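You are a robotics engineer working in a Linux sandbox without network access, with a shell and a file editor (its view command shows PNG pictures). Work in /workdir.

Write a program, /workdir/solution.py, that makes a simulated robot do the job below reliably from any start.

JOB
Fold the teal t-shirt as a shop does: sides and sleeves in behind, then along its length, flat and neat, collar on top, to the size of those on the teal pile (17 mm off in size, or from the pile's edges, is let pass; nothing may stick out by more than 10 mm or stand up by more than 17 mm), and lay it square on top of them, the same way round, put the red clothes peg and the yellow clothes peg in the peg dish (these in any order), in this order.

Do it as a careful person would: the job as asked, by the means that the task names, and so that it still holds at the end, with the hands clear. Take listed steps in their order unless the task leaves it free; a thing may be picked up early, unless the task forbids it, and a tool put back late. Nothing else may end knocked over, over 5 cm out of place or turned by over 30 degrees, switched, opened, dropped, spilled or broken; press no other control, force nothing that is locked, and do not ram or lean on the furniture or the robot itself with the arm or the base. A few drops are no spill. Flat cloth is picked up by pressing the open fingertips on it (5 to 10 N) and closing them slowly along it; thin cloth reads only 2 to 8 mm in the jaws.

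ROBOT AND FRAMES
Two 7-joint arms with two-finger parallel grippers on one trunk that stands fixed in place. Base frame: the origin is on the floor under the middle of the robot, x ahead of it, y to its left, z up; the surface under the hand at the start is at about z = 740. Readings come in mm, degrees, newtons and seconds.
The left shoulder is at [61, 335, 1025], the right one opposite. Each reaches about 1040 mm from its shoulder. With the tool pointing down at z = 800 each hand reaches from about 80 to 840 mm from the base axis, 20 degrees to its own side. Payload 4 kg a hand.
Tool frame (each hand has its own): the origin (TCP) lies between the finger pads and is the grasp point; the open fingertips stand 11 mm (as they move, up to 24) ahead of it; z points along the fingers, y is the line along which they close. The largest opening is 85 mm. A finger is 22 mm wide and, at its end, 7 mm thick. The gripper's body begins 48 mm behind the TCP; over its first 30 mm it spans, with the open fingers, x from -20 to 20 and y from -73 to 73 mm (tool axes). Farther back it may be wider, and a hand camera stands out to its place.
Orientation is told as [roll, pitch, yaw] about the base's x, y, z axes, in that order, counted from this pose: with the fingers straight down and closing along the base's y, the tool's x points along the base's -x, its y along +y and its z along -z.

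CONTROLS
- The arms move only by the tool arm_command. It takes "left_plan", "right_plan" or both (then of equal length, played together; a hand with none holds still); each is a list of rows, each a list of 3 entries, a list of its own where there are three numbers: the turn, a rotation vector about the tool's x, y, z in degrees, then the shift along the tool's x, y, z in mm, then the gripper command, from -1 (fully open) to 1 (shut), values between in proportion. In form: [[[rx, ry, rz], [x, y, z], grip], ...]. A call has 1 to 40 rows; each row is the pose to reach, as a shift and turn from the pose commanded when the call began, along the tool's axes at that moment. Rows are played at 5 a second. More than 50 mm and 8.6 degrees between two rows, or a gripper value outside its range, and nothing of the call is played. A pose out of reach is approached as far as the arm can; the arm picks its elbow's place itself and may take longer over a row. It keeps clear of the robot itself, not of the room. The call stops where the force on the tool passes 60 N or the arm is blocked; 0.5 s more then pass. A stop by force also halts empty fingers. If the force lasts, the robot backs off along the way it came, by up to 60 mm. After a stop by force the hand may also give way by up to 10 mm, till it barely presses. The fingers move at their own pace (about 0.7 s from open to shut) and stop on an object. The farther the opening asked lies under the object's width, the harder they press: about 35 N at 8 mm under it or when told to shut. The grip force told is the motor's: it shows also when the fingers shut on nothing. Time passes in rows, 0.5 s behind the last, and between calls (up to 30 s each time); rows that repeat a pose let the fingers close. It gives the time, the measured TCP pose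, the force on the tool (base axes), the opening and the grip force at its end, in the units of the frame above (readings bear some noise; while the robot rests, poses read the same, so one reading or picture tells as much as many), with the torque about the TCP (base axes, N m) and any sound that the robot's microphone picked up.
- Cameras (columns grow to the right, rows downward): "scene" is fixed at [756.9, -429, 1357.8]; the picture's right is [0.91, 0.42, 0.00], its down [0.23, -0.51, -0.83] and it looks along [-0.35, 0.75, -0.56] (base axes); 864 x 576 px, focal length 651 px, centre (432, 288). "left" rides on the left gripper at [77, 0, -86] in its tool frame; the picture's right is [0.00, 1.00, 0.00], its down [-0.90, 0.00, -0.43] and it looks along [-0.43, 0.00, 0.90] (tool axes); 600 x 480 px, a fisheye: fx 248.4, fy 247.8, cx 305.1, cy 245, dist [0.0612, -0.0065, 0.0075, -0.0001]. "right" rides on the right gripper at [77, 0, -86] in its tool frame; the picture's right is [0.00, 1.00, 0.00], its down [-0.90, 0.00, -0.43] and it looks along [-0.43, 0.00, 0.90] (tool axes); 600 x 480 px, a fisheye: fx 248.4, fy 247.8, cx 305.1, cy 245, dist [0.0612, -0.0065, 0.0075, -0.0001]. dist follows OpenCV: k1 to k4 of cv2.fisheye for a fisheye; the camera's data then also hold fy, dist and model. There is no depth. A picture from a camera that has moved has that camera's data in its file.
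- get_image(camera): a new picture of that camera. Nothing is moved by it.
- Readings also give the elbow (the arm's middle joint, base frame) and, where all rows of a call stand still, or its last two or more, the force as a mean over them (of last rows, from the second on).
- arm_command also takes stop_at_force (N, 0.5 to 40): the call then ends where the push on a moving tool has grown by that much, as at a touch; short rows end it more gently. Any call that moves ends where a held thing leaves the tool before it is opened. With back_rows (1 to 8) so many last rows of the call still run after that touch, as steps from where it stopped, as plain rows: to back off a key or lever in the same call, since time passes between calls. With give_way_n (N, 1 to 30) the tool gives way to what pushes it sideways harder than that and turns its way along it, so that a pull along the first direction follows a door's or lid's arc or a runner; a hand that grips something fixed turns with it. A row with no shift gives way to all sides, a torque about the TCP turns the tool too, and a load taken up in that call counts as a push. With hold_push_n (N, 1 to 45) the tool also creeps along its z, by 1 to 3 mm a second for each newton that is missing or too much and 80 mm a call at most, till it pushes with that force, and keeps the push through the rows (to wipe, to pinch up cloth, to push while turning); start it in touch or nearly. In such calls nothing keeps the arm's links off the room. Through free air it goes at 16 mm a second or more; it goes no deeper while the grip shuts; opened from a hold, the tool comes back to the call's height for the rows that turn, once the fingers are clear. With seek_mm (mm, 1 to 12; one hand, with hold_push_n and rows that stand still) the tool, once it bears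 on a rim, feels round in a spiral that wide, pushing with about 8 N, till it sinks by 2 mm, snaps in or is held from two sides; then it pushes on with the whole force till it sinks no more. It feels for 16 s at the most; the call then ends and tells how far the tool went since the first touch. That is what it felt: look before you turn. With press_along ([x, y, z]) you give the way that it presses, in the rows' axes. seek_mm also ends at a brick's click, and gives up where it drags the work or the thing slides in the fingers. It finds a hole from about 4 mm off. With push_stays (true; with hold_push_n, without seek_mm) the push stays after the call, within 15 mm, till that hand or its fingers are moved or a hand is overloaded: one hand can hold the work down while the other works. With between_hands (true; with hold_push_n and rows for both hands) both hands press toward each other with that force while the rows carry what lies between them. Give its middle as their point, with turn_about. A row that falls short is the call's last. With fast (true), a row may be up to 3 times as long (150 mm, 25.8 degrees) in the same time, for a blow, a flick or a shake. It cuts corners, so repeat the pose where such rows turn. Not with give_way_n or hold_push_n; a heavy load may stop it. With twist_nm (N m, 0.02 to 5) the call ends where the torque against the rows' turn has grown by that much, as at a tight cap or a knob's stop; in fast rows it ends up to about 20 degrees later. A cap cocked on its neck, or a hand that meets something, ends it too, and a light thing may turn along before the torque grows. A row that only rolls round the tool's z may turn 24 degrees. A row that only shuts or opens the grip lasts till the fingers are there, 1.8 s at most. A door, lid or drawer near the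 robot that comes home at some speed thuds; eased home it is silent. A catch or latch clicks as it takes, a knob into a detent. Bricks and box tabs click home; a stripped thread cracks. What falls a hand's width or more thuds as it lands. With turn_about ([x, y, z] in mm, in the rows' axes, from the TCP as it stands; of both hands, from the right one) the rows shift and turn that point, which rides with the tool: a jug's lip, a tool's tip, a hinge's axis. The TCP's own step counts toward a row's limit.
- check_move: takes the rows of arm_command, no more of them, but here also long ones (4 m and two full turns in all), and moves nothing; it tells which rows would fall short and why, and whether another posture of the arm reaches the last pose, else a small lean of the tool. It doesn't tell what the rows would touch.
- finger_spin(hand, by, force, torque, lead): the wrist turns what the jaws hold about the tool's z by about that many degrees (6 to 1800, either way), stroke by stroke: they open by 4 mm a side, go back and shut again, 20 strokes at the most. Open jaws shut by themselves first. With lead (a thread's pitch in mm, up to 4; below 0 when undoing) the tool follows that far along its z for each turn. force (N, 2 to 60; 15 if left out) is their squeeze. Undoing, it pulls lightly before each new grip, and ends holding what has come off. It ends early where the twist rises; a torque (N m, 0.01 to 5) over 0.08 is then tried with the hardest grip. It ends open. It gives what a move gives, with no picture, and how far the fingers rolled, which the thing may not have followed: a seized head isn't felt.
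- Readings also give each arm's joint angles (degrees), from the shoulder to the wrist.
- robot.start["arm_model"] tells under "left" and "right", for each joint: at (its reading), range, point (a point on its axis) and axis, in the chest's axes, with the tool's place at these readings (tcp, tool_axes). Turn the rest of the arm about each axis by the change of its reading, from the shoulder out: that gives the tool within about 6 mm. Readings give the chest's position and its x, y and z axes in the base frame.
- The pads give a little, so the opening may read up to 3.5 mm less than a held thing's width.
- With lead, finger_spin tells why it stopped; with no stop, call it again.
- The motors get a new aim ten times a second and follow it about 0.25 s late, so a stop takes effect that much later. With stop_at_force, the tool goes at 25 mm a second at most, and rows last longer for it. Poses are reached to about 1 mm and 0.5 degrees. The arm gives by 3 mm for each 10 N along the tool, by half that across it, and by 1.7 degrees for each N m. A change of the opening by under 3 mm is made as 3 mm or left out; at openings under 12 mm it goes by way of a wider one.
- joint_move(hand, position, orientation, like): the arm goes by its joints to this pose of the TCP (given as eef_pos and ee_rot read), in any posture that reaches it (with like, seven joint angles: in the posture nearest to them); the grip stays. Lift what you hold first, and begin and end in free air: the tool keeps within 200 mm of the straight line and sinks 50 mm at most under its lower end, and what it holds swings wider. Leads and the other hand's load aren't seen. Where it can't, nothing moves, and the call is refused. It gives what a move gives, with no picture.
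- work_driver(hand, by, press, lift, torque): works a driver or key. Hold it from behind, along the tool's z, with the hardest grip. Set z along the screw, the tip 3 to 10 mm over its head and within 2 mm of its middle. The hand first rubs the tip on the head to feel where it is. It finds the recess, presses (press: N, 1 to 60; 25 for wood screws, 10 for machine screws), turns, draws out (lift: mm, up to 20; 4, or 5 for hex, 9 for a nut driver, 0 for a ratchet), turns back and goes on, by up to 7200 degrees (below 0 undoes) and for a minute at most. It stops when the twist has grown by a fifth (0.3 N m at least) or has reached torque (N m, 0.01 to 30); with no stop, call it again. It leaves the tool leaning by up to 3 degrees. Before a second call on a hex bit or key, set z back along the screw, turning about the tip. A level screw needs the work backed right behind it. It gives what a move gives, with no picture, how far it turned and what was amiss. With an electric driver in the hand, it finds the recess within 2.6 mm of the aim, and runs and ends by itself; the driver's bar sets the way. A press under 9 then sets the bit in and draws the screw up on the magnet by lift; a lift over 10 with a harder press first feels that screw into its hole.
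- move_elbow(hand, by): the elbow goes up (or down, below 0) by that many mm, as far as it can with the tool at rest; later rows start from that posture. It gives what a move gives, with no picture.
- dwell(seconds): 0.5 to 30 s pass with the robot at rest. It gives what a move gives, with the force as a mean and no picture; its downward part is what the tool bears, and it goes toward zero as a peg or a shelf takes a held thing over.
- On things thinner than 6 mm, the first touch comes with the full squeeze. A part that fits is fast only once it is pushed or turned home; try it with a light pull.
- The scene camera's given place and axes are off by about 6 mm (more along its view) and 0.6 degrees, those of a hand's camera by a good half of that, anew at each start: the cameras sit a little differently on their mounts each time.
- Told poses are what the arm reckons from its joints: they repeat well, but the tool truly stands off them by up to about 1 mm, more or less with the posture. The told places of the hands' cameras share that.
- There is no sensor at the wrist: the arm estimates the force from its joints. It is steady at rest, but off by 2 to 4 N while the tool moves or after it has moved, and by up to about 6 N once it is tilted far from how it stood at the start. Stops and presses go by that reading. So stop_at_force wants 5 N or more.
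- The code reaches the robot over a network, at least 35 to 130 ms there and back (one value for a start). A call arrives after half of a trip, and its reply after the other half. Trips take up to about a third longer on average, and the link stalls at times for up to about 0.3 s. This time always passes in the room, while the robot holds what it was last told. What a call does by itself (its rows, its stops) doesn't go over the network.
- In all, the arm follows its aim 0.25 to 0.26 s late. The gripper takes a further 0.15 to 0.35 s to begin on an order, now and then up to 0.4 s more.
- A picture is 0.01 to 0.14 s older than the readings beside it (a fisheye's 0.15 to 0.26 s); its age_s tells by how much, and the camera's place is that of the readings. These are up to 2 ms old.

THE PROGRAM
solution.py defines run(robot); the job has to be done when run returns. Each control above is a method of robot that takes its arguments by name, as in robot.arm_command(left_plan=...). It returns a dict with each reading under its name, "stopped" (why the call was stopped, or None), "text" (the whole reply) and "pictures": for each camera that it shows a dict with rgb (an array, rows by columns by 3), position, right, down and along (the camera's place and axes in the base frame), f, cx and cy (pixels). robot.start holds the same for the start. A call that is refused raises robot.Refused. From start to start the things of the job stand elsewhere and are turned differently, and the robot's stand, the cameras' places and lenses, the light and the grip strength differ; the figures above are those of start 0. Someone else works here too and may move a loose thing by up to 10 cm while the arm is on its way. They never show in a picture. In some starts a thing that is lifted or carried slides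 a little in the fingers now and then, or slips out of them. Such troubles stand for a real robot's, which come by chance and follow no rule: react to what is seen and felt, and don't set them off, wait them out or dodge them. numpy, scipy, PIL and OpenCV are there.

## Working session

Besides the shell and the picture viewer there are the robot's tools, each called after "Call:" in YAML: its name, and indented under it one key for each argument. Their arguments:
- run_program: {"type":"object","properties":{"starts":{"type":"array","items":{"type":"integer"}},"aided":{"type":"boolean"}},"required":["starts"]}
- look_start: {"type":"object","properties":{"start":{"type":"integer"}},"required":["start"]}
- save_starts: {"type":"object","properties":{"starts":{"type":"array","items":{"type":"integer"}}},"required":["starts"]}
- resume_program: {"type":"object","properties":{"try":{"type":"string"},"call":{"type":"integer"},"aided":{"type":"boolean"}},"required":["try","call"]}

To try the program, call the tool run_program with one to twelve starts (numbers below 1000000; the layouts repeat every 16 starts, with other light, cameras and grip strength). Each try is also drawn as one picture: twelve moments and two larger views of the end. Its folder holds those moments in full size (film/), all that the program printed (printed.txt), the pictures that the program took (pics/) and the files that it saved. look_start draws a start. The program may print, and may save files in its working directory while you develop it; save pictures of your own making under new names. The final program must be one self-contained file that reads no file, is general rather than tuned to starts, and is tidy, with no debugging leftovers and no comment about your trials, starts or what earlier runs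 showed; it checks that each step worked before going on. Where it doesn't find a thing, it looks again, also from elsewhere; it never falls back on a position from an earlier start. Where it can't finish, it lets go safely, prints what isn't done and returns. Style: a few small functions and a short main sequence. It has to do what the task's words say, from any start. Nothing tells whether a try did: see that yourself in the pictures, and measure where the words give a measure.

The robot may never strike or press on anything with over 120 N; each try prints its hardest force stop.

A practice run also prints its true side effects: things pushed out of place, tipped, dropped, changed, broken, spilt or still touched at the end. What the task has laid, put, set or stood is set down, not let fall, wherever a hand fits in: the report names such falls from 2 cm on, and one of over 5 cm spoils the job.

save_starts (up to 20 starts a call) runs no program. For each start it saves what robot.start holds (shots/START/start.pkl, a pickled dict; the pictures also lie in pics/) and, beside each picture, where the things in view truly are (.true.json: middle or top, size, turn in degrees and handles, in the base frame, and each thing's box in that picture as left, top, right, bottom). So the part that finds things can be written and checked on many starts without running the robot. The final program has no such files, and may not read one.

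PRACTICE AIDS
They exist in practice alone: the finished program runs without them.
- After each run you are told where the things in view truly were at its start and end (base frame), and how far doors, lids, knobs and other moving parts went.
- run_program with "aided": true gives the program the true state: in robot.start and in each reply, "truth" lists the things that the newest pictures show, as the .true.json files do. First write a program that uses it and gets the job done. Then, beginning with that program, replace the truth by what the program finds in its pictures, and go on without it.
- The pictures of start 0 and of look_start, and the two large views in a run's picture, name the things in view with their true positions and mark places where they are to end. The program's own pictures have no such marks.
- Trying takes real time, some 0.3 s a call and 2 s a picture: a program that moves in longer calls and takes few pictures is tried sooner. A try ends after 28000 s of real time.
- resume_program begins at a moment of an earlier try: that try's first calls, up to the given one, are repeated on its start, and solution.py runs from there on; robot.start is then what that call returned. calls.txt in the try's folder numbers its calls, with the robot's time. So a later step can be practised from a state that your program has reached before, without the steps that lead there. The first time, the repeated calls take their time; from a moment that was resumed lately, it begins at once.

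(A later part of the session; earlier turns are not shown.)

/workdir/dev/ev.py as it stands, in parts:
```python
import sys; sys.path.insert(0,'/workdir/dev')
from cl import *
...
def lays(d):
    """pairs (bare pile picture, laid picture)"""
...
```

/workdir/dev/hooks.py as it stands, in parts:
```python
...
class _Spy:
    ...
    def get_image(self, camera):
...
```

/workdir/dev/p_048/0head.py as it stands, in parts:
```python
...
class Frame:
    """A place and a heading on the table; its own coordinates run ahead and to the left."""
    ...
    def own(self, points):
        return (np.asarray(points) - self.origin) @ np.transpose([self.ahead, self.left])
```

```bash
cd /workdir; cp solution.py dev/solution_049.py; cp -r dev/p dev/p_049; for d in runs/049_*; do echo "$d: $(cat $d/printed.txt | head -5)"; done; A=$(ls runs | grep ^049 | sed 's/_start/:/' | paste -sd,); python dev/ev.py $A 4 | cut -c1-170
```

```text
runs/049_start210: 
runs/049_start211: 
runs/049_start213: 
runs/049_start215: 
runs/049_start216: 
runs/049_start217: 
runs/049_start218: 
runs/049_start219: 
runs/049_start220: 
runs/049_start221: 
runs/049_start222: 
runs/049_start223: 
210 lay 1 / 3 call 96 dz -1 a [-113, 109] b [-100, 94] LxW [222, 194] w [159, 163, 174, 189, 174] out [12, 11] print [0, -10] turn -5.6
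210 lay 2 / 3 call 347 dz -5 a [-115, 118] b [-96, 97] LxW [233, 192] w [171, 175, 181, 188, 188] out [10, 2] print [-11, 2] turn 1.7
210 lay 3 / 3 call 661 dz -4 a [-112, 122] b [-100, 99] LxW [234, 199] w [185, 187, 195, 195, 189] out [2, 6] print [-1, 0] turn 0.2
211 lay 1 / 1 call 151 dz 1 a [-112, 115] b [-101, 90] LxW [227, 192] w [163, 168, 179, 189, 188] out [6, 6] print [2, -8] turn 4.2
213 lay 1 / 1 call 162 dz -3 a [-116, 119] b [-96, 101] LxW [235, 197] w [180, 183, 191, 196, 181] out [2, 6] print [-6, -8] turn 0.3
215 lay 1 / 4 call 124 dz -1 a [-115, 114] b [-89, 100] LxW [229, 188] w [174, 173, 176, 186, 173] out [4, 9] print [-3, 3] turn -0.6
215 lay 2 / 4 call 217 dz -1 a [-122, 100] b [-90, 108] LxW [222, 198] w [174, 182, 194, 198, 162] out [1, 7] print [-28, 8] turn -0.9
215 lay 3 / 4 call 335 dz 0 a [-118, 101] b [-95, 108] LxW [219, 203] w [172, 175, 190, 202, 178] out [6, 10] print [-20, -9] turn -1.8
215 lay 4 / 4 call 466 dz 0 a [-113, 115] b [-95, 101] LxW [228, 196] w [178, 181, 188, 193, 193] out [3, 5] print [3, -3] turn -0.5
216 lay 1 / 4 call 288 dz -6 a [-117, 128] b [-96, 104] LxW [245, 200] w [178, 185, 192, 198, 200] out [2, 6] print [1, 0] turn -1.9
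216 lay 2 / 4 call 382 dz -5 a [-112, 124] b [-100, 107] LxW [236, 208] w [177, 184, 202, 208, 199] out [3, 6] print [-4, -8] turn -2.1
216 lay 3 / 4 call 483 dz -6 a [-118, 105] b [-104, 88] LxW [223, 192] w [169, 170, 178, 186, 184] out [10, 4] print [-22, -27] turn -4.4
216 lay 4 / 4 call 708 dz -5 a [-111, 120] b [-101, 97] LxW [231, 198] w [180, 182, 190, 194, 187] out [2, 8] print [-7, -12] turn -0.7
217 lay 1 / 6 call 177 dz -3 a [-116, 119] b [-105, 101] LxW [235, 206] w [163, 171, 186, 202, 195] out [10, 10] print [1, -11] turn 8.6
217 lay 2 / 6 call 320 dz -4 a [-114, 120] b [-100, 105] LxW [234, 205] w [170, 175, 186, 200, 202] out [9, 11] print [-2, -10] turn 6.9
217 lay 3 / 6 call 592 dz -3 a [-115, 120] b [-115, 106] LxW [235, 221] w [198, 202, 212, 220, 220] out [7, 2] print [-3, 6] turn 2.5
217 lay 4 / 6 call 762 dz -2 a [-117, 117] b [-93, 109] LxW [233, 202] w [169, 175, 190, 199, 198] out [6, 9] print [-5, 15] turn 9.5
217 lay 5 / 6 call 1032 dz 3 a [-113, 109] b [-90, 97] LxW [223, 188] w [167, 168, 174, 186, 168] out [2, 12] print [2, -20] turn -1.0
217 lay 6 / 6 call 1293 dz 13 a [-110, 107] b [-97, 108] LxW [217, 205] w [185, 187, 194, 204, 186] out [3, 9] print [4, -5] turn -0.3
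218 lay 1 / 4 call 151 dz -1 a [-114, 117] b [-107, 101] LxW [231, 208] w [170, 173, 185, 202, 202] out [12, 11] print [-3, -7] turn -4.9
218 lay 2 / 4 call 284 dz 0 a [-112, 118] b [-101, 105] LxW [230, 206] w [177, 182, 198, 206, 186] out [5, 8] print [4, -9] turn 1.2
218 lay 3 / 4 call 550 dz 0 a [-116, 110] b [-103, 100] LxW [226, 203] w [176, 181, 191, 201, 201] out [4, 9] print [-16, -16] turn -3.1
218 lay 4 / 4 call 661 dz -0 a [-113, 121] b [-106, 89] LxW [233, 195] w [166, 172, 183, 193, 190] out [8, 4] print [1, -9] turn 2.6
219 lay 1 / 2 call 140 dz -1 a [-115, 126] b [-99, 104] LxW [242, 204] w [174, 181, 193, 203, 201] out [5, 6] print [1, 11] turn 6.4
219 lay 2 / 2 call 306 dz -1 a [-112, 123] b [-96, 97] LxW [235, 193] w [162, 171, 183, 191, 187] out [4, 6] print [-1, -10] turn -4.0
220 lay 1 / 1 call 142 dz -2 a [-109, 118] b [-88, 91] LxW [227, 179] w [160, 165, 169, 177, 176] out [5, 4] print [-1, -5] turn -1.6
221 lay 1 / 3 call 146 dz -4 a [-108, 123] b [-103, 103] LxW [231, 206] w [168, 175, 189, 203, 204] out [8, 10] print [1, -11] turn -4.7
221 lay 2 / 3 call 621 dz -3 a [-110, 119] b [-115, 97] LxW [229, 211] w [171, 181, 192, 209, 203] out [11, 9] print [0, -11] turn -7.2
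221 lay 3 / 3 call 751 dz -2 a [-114, 113] b [-92, 88] LxW [227, 180] w [163, 165, 171, 180, 174] out [6, 4] print [11, -3] turn -2.9
222 lay 1 / 3 call 167 dz -13 a [-118, 111] b [-108, 89] LxW [229, 197] w [164, 171, 183, 194, 191] out [10, 5] print [-10, -13] turn 2.3
222 lay 2 / 3 call 460 dz -12 a [-114, 122] b [-110, 93] LxW [235, 203] w [170, 174, 189, 202, 190] out [13, 4] print [-3, -1] turn 2.5
222 lay 3 / 3 call 614 dz -12 a [-113, 116] b [-91, 90] LxW [229, 181] w [168, 167, 173, 180, 174] out [6, 4] print [6, -2] turn 2.5
223 lay 1 / 1 call 271 dz -3 a [-114, 114] b [-100, 101] LxW [228, 201] w [177, 182, 193, 200, 196] out [7, 3] print [-2, -2] turn -4.8
```

View /workdir/pics/m.png

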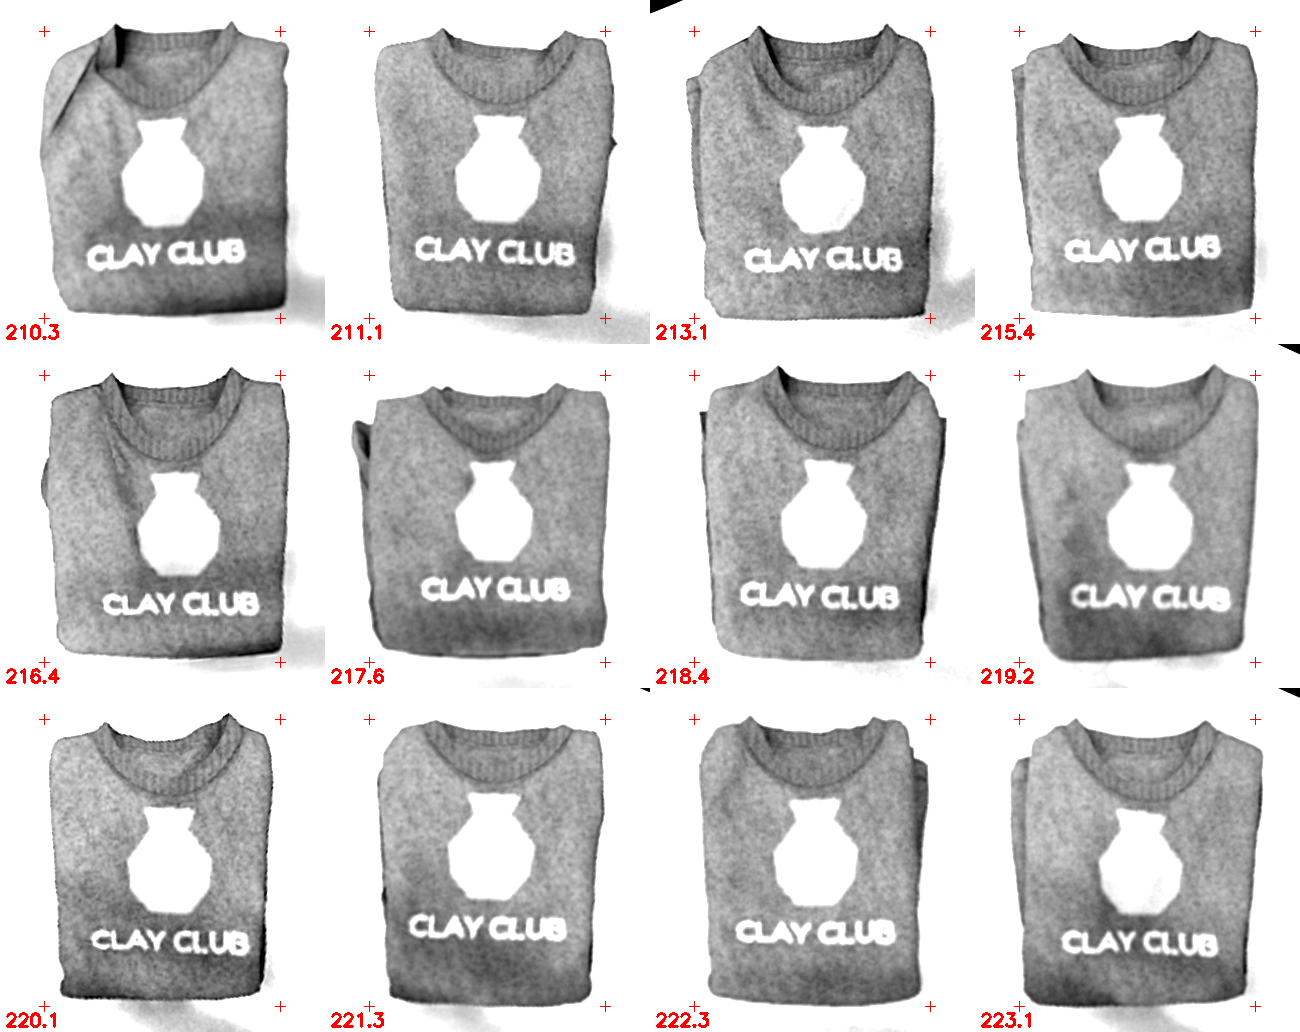

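View /workdir/runs/049_start217/film.png

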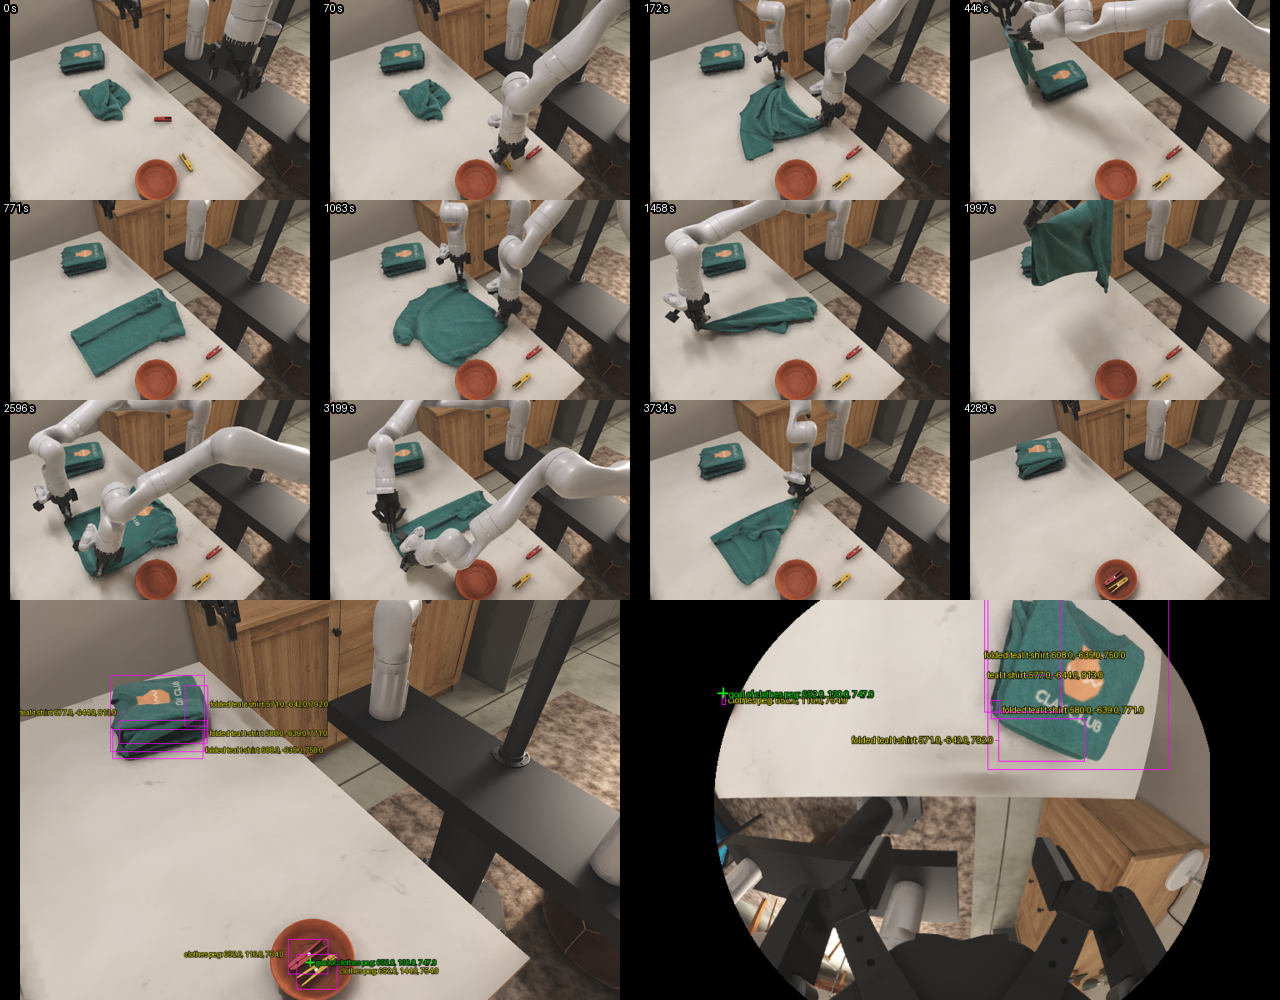

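```bash
cd /workdir; python - <<'E'
import sys; sys.path.insert(0,'/workdir/dev')
from cl import *
D={210:((667,-279,-2),[(663,-282),(739,-248),(725,-344),(710,-246),(711,-313),(783,-293)]),
211:((597,-461,-1),[(597,-467),(694,-421),(676,-502),(631,-556),(645,-465),(704,-478)]),
213:((426,-359,-26),[(418,-354),(529,-338),(477,-430),(464,-346),(439,-395),(521,-413)]),
215:((453,-368,-6),[(448,-370),(558,-308),(536,-413),(508,-430),(464,-335),(558,-378)]),
216:((613,-251,-5),[(612,-249),(718,-199),(707,-305),(675,-240),(667,-218),(724,-266)]),
217:((571,-642,-19),[(577,-644),(700,-554),(651,-715),(590,-713),(650,-616),(679,-687)]),
218:((624,-505,1),[(622,-514),(723,-452),(714,-565),(654,-555),(692,-510),(736,-527)]),
219:((460,-640,23),[(459,-642),(522,-560),(574,-643),(497,-609),(530,-664),(564,-607)]),
220:((595,-442,24),[(591,-441),(664,-373),(706,-443),(642,-468),(603,-382),(689,-407)]),
221:((547,-397,27),[(545,-400),(601,-321),(645,-412),(586,-423),(571,-339),(649,-356)]),
222:((475,-633,-4),[(472,-633),(568,-602),(562,-694),(516,-679),(537,-588),(583,-643)]),
223:((646,-441,28),[(637,-438),(689,-332),(761,-450),(683,-413),(658,-371),(738,-392)])}
for k,(f,p) in D.items(): print(k,np.round(Frame(f[:2],f[2]).own(p)).astype(int).tolist())
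ims=[]
for k in D:
    im=cv2.imread(f'/workdir/runs/049_start{k}/film.png')[600:,20:620]; im=cv2.resize(im,None,fx=0.8,fy=0.8,interpolation=cv2.INTER_AREA); cv2.putText(im,str(k),(5,25),0,0.8,(0,0,255),2); ims.append(im)
cv2.imwrite('/workdir/pics/ends.png',np.vstack([np.hstack(ims[i:i+4]) for i in range(0,12,4)]))
E
cat > solution.py <<'E'
def run(robot):
    for t in robot.get_image(camera="right").get("truth") or robot.start.get("truth") or []:
        if "t-shirt" in t["name"]:
            print(t)
E
python - <<'E'
import sys; sys.path.insert(0,'/workdir/dev')
from ev import *
for k in (211,213,220,223,219): print(k,[n for _,_,n in lays(f'/workdir/runs/049_start{k}')])
E
```

```text
210 [[-4, -3], [71, 33], [60, -63], [42, 34], [45, -32], [116, -10]]
211 [[0, -6], [96, 42], [80, -40], [36, -94], [48, -3], [107, -15]]
213 [[-9, 1], [83, 64], [77, -41], [28, 28], [27, -27], [109, -7]]
215 [[-5, -3], [98, 71], [87, -36], [61, -56], [7, 34], [105, 1]]
216 [[-1, 2], [100, 61], [98, -46], [61, 16], [51, 38], [112, -5]]
217 [[6, 0], [93, 125], [99, -43], [41, -61], [66, 50], [117, -7]]
218 [[-2, -9], [100, 51], [89, -62], [29, -51], [68, -6], [112, -24]]
219 [[-2, -1], [88, 49], [104, -47], [46, 14], [55, -49], [109, -10]]
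220 [[-3, 3], [91, 35], [101, -46], [32, -43], [32, 52], [100, -6]]
221 [[-3, -2], [83, 43], [81, -58], [23, -41], [48, 41], [109, -10]]
222 [[-3, 0], [91, 37], [91, -55], [44, -43], [59, 49], [108, -2]]
223 [[-7, 7], [89, 76], [97, -62], [46, 7], [43, 56], [104, 0]]
211 [151]
213 [162]
220 [142]
223 [271]
219 [140, 306]
```

View /workdir/pics/ends.png

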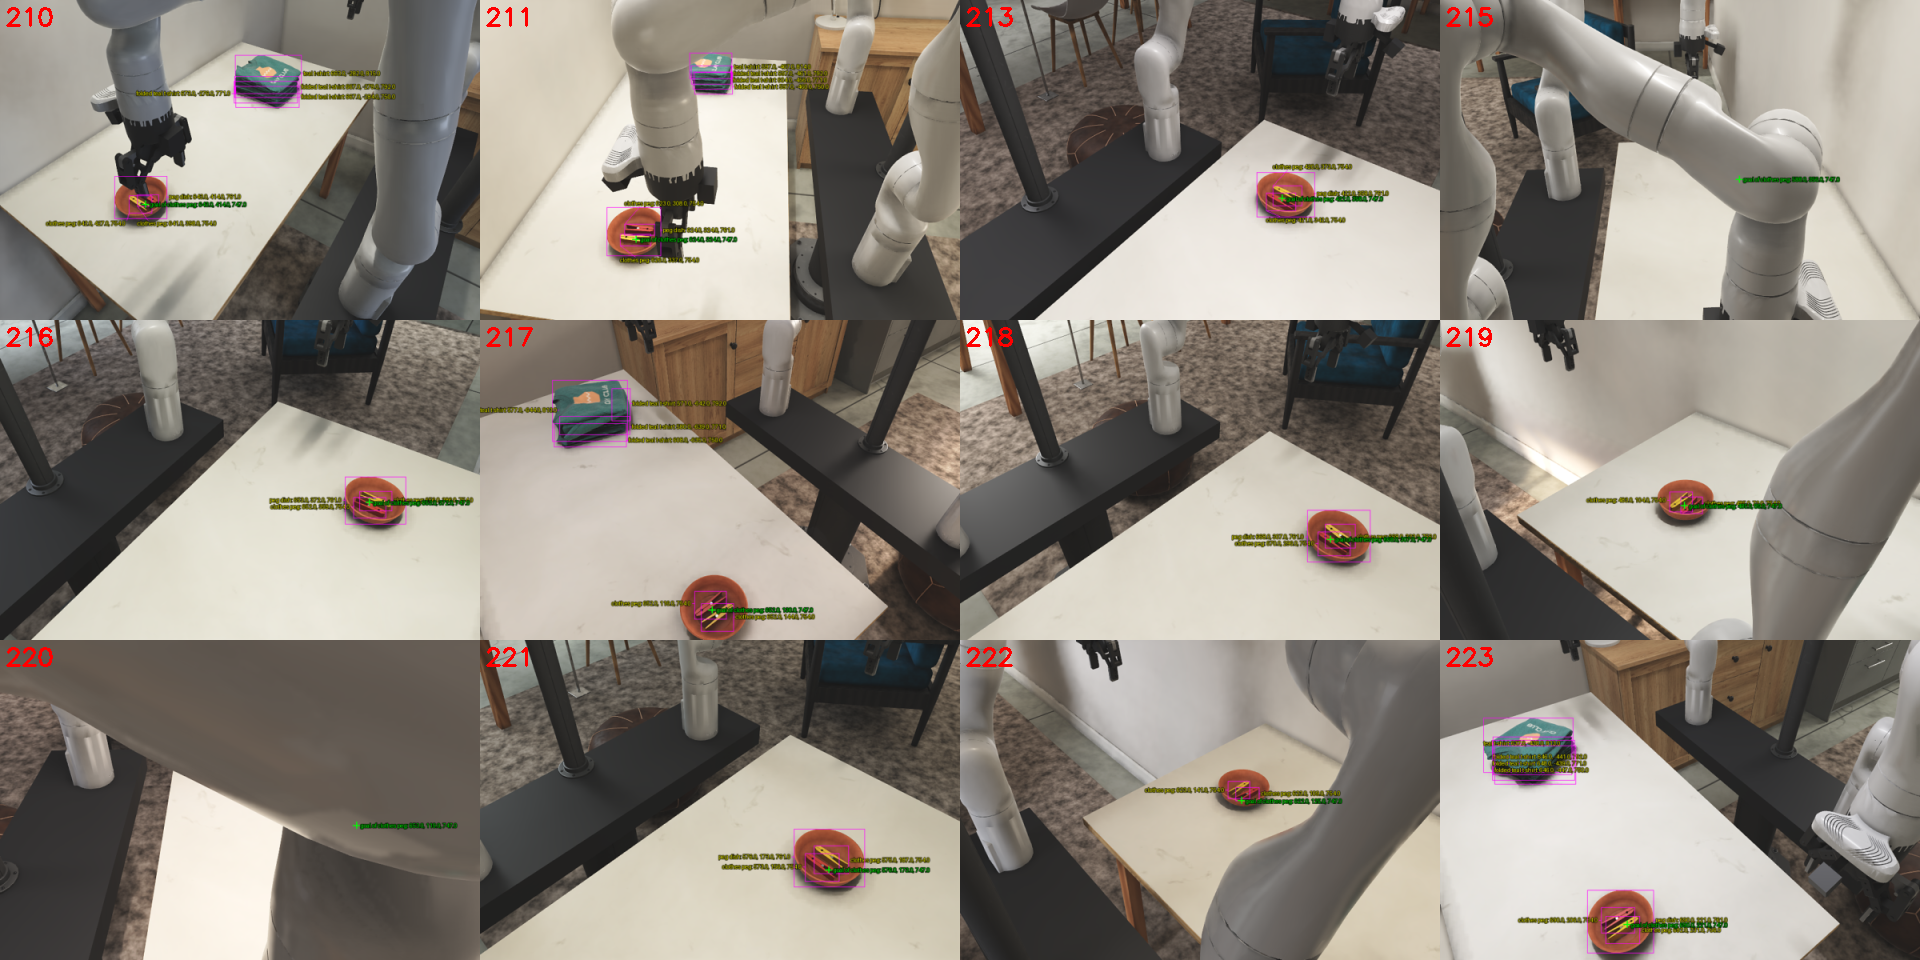

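Call:
resume_program:
  try: "049_start220"
  call: 142
  aided: true

```text
start 220: the program ran to its end; ended at 391 s after 1 calls; force stops 0; side effects: none; picture: runs/050_start220/film.png
truly, at the start (base frame, mm): teal t-shirt middle [581.0, -142.0, 766.0], its own corners (two of the hem, then the upper outer ends) [[597.0, -152.0, 741.0], [575.0, -89.0, 741.0], [560.0, -50.0, 745.0], [632.0, -227.0, 741.0]], the middle of its top edge [602.0, -29.0, 741.0], 24% lying open; clothes peg middle [403.0, 134.0, 747.0], turned -125.0 degrees; dish top [653.0, 126.0, 747.0], turned -107.0 degrees; clothes peg middle [373.0, 359.0, 747.0], turned -178.0 degrees; peg dish middle [653.0, 126.0, 761.0], turned -107.0 degrees; folded teal t-shirt middle [595.0, -442.0, 792.0], turned -66.0 degrees
truly, at the end (base frame, mm): teal t-shirt middle [591.0, -441.0, 814.0], its own corners (two of the hem, then the upper outer ends) [[664.0, -373.0, 810.0], [706.0, -443.0, 814.0], [642.0, -468.0, 816.0], [603.0, -382.0, 811.0]], the middle of its top edge [689.0, -407.0, 807.0], 25% lying open; clothes peg middle [402.0, 191.0, 747.0], turned -180.0 degrees; dish top [653.0, 126.0, 747.0], turned -107.0 degrees; clothes peg middle [373.0, 359.0, 747.0], turned -178.0 degrees; folded teal t-shirt middle [595.0, -442.0, 792.0], turned -66.0 degrees; folded teal t-shirt middle [598.0, -440.0, 771.0], turned -65.0 degrees; folded teal t-shirt middle [596.0, -446.0, 750.0], turned -68.0 degrees
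{'name': 'teal t-shirt', 'centre': [591.0, -441.0, 814.0], 'corners': [[721.0, -475.0, 817.0], [652.0, -328.0, 818.0], [468.0, -409.0, 817.0], [532.0, -551.0, 821.0]], 'top_z': 835.0, 'own_corners': [[664.0, -373.0, 810.0], [706.0, -443.0, 814.0], [642.0, -468.0, 816.0], [603.0, -382.0, 811.0]], 'lies_open': 0.25, 'neck': [689.0, -407.0, 807.0]}
{'name': 'folded teal t-shirt', 'centre': [595.0, -442.0, 792.0], 'size': [189.0, 229.0, 21.0], 'yaw': -66.0, 'tilt': 0, 'foot_top_z': [782.0, 802.0]}
{'name': 'folded teal t-shirt', 'centre': [598.0, -440.0, 771.0], 'size': [189.0, 229.0, 21.0], 'yaw': -65.0, 'tilt': 0, 'foot_top_z': [758.0, 783.0]}
{'name': 'folded teal t-shirt', 'centre': [596.0, -446.0, 750.0], 'size': [189.0, 229.0, 21.0], 'yaw': -68.0, 'tilt': 0, 'foot_top_z': [738.0, 762.0]}
```

Call:
resume_program:
  try: "049_start213"
  call: 162
  aided: true

```text
start 213: the program ran to its end; ended at 448 s after 1 calls; force stops 0; side effects: none; picture: runs/051_start213/film.png
truly, at the start (base frame, mm): teal t-shirt middle [416.0, 34.0, 766.0], its own corners (two of the hem, then the upper outer ends) [[433.0, 27.0, 741.0], [403.0, 86.0, 741.0], [384.0, 123.0, 745.0], [478.0, -43.0, 741.0]], the middle of its top edge [423.0, 149.0, 741.0], 24% lying open; clothes peg middle [282.0, 321.0, 747.0], turned 61.0 degrees; dish top [422.0, 362.0, 747.0], turned -57.0 degrees; clothes peg middle [311.0, 523.0, 747.0], turned -28.0 degrees; peg dish middle [422.0, 362.0, 761.0], turned -57.0 degrees
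truly, at the end (base frame, mm): teal t-shirt middle [418.0, -354.0, 815.0], its own corners (two of the hem, then the upper outer ends) [[529.0, -338.0, 810.0], [477.0, -430.0, 813.0], [464.0, -346.0, 813.0], [439.0, -395.0, 812.0]], the middle of its top edge [521.0, -413.0, 804.0], 29% lying open; clothes peg middle [424.0, 506.0, 747.0], turned 0.0 degrees; dish top [422.0, 362.0, 747.0], turned -57.0 degrees; clothes peg middle [311.0, 523.0, 747.0], turned -28.0 degrees; peg dish middle [422.0, 362.0, 761.0], turned -57.0 degrees; folded teal t-shirt middle [425.0, -359.0, 792.0], turned -116.0 degrees; folded teal t-shirt middle [430.0, -353.0, 771.0], turned -114.0 degrees; folded teal t-shirt middle [423.0, -356.0, 750.0], turned -117.0 degrees
{'name': 'teal t-shirt', 'centre': [418.0, -354.0, 815.0], 'corners': [[544.0, -296.0, 801.0], [359.0, -241.0, 818.0], [289.0, -389.0, 814.0], [482.0, -479.0, 814.0]], 'top_z': 835.0, 'own_corners': [[529.0, -338.0, 810.0], [477.0, -430.0, 813.0], [464.0, -346.0, 813.0], [439.0, -395.0, 812.0]], 'lies_open': 0.29, 'neck': [521.0, -413.0, 804.0]}
{'name': 'folded teal t-shirt', 'centre': [425.0, -359.0, 792.0], 'size': [189.0, 229.0, 21.0], 'yaw': -116.0, 'tilt': 0, 'foot_top_z': [782.0, 802.0]}
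{'name': 'folded teal t-shirt', 'centre': [430.0, -353.0, 771.0], 'size': [189.0, 229.0, 21.0], 'yaw': -114.0, 'tilt': 0, 'foot_top_z': [758.0, 783.0]}
{'name': 'folded teal t-shirt', 'centre': [423.0, -356.0, 750.0], 'size': [189.0, 229.0, 21.0], 'yaw': -117.0, 'tilt': 0, 'foot_top_z': [738.0, 762.0]}
```

```bash
cd /workdir; cp dev/solution_049.py solution.py; cmp solution.py runs/049_start223/solution.py && echo "identical to the tested program"; python -m py_compile solution.py; tail -22 solution.py
```

```text
identical to the tested program
    """Runs one step of the job; where it fails, tells what is not done and lets go safely."""
    try:
        step(arms, room, *details)
    except (Trouble, arms.robot.Refused) as trouble:
        print(f"Not done: {what} ({trouble})")
        with suppress(Trouble, arms.robot.Refused):
            put_down(arms, room)


def run(robot):
    arms = Arms(robot)
    try:
        room = survey(arms)
    except (Trouble, robot.Refused) as trouble:
        print(f"Not done: the whole job ({trouble})")
        return
    attempt(arms, room, "making room for the t-shirt", clear_pegs_away)
    attempt(arms, room, "folding the t-shirt onto the pile", stack_shirt)
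    for colour in PEG_HUES:
        attempt(arms, room, f"putting the {colour} peg in the dish", put_peg_in_dish, colour)
    with suppress(Trouble, robot.Refused):
        arms.rest(*HANDS)
```

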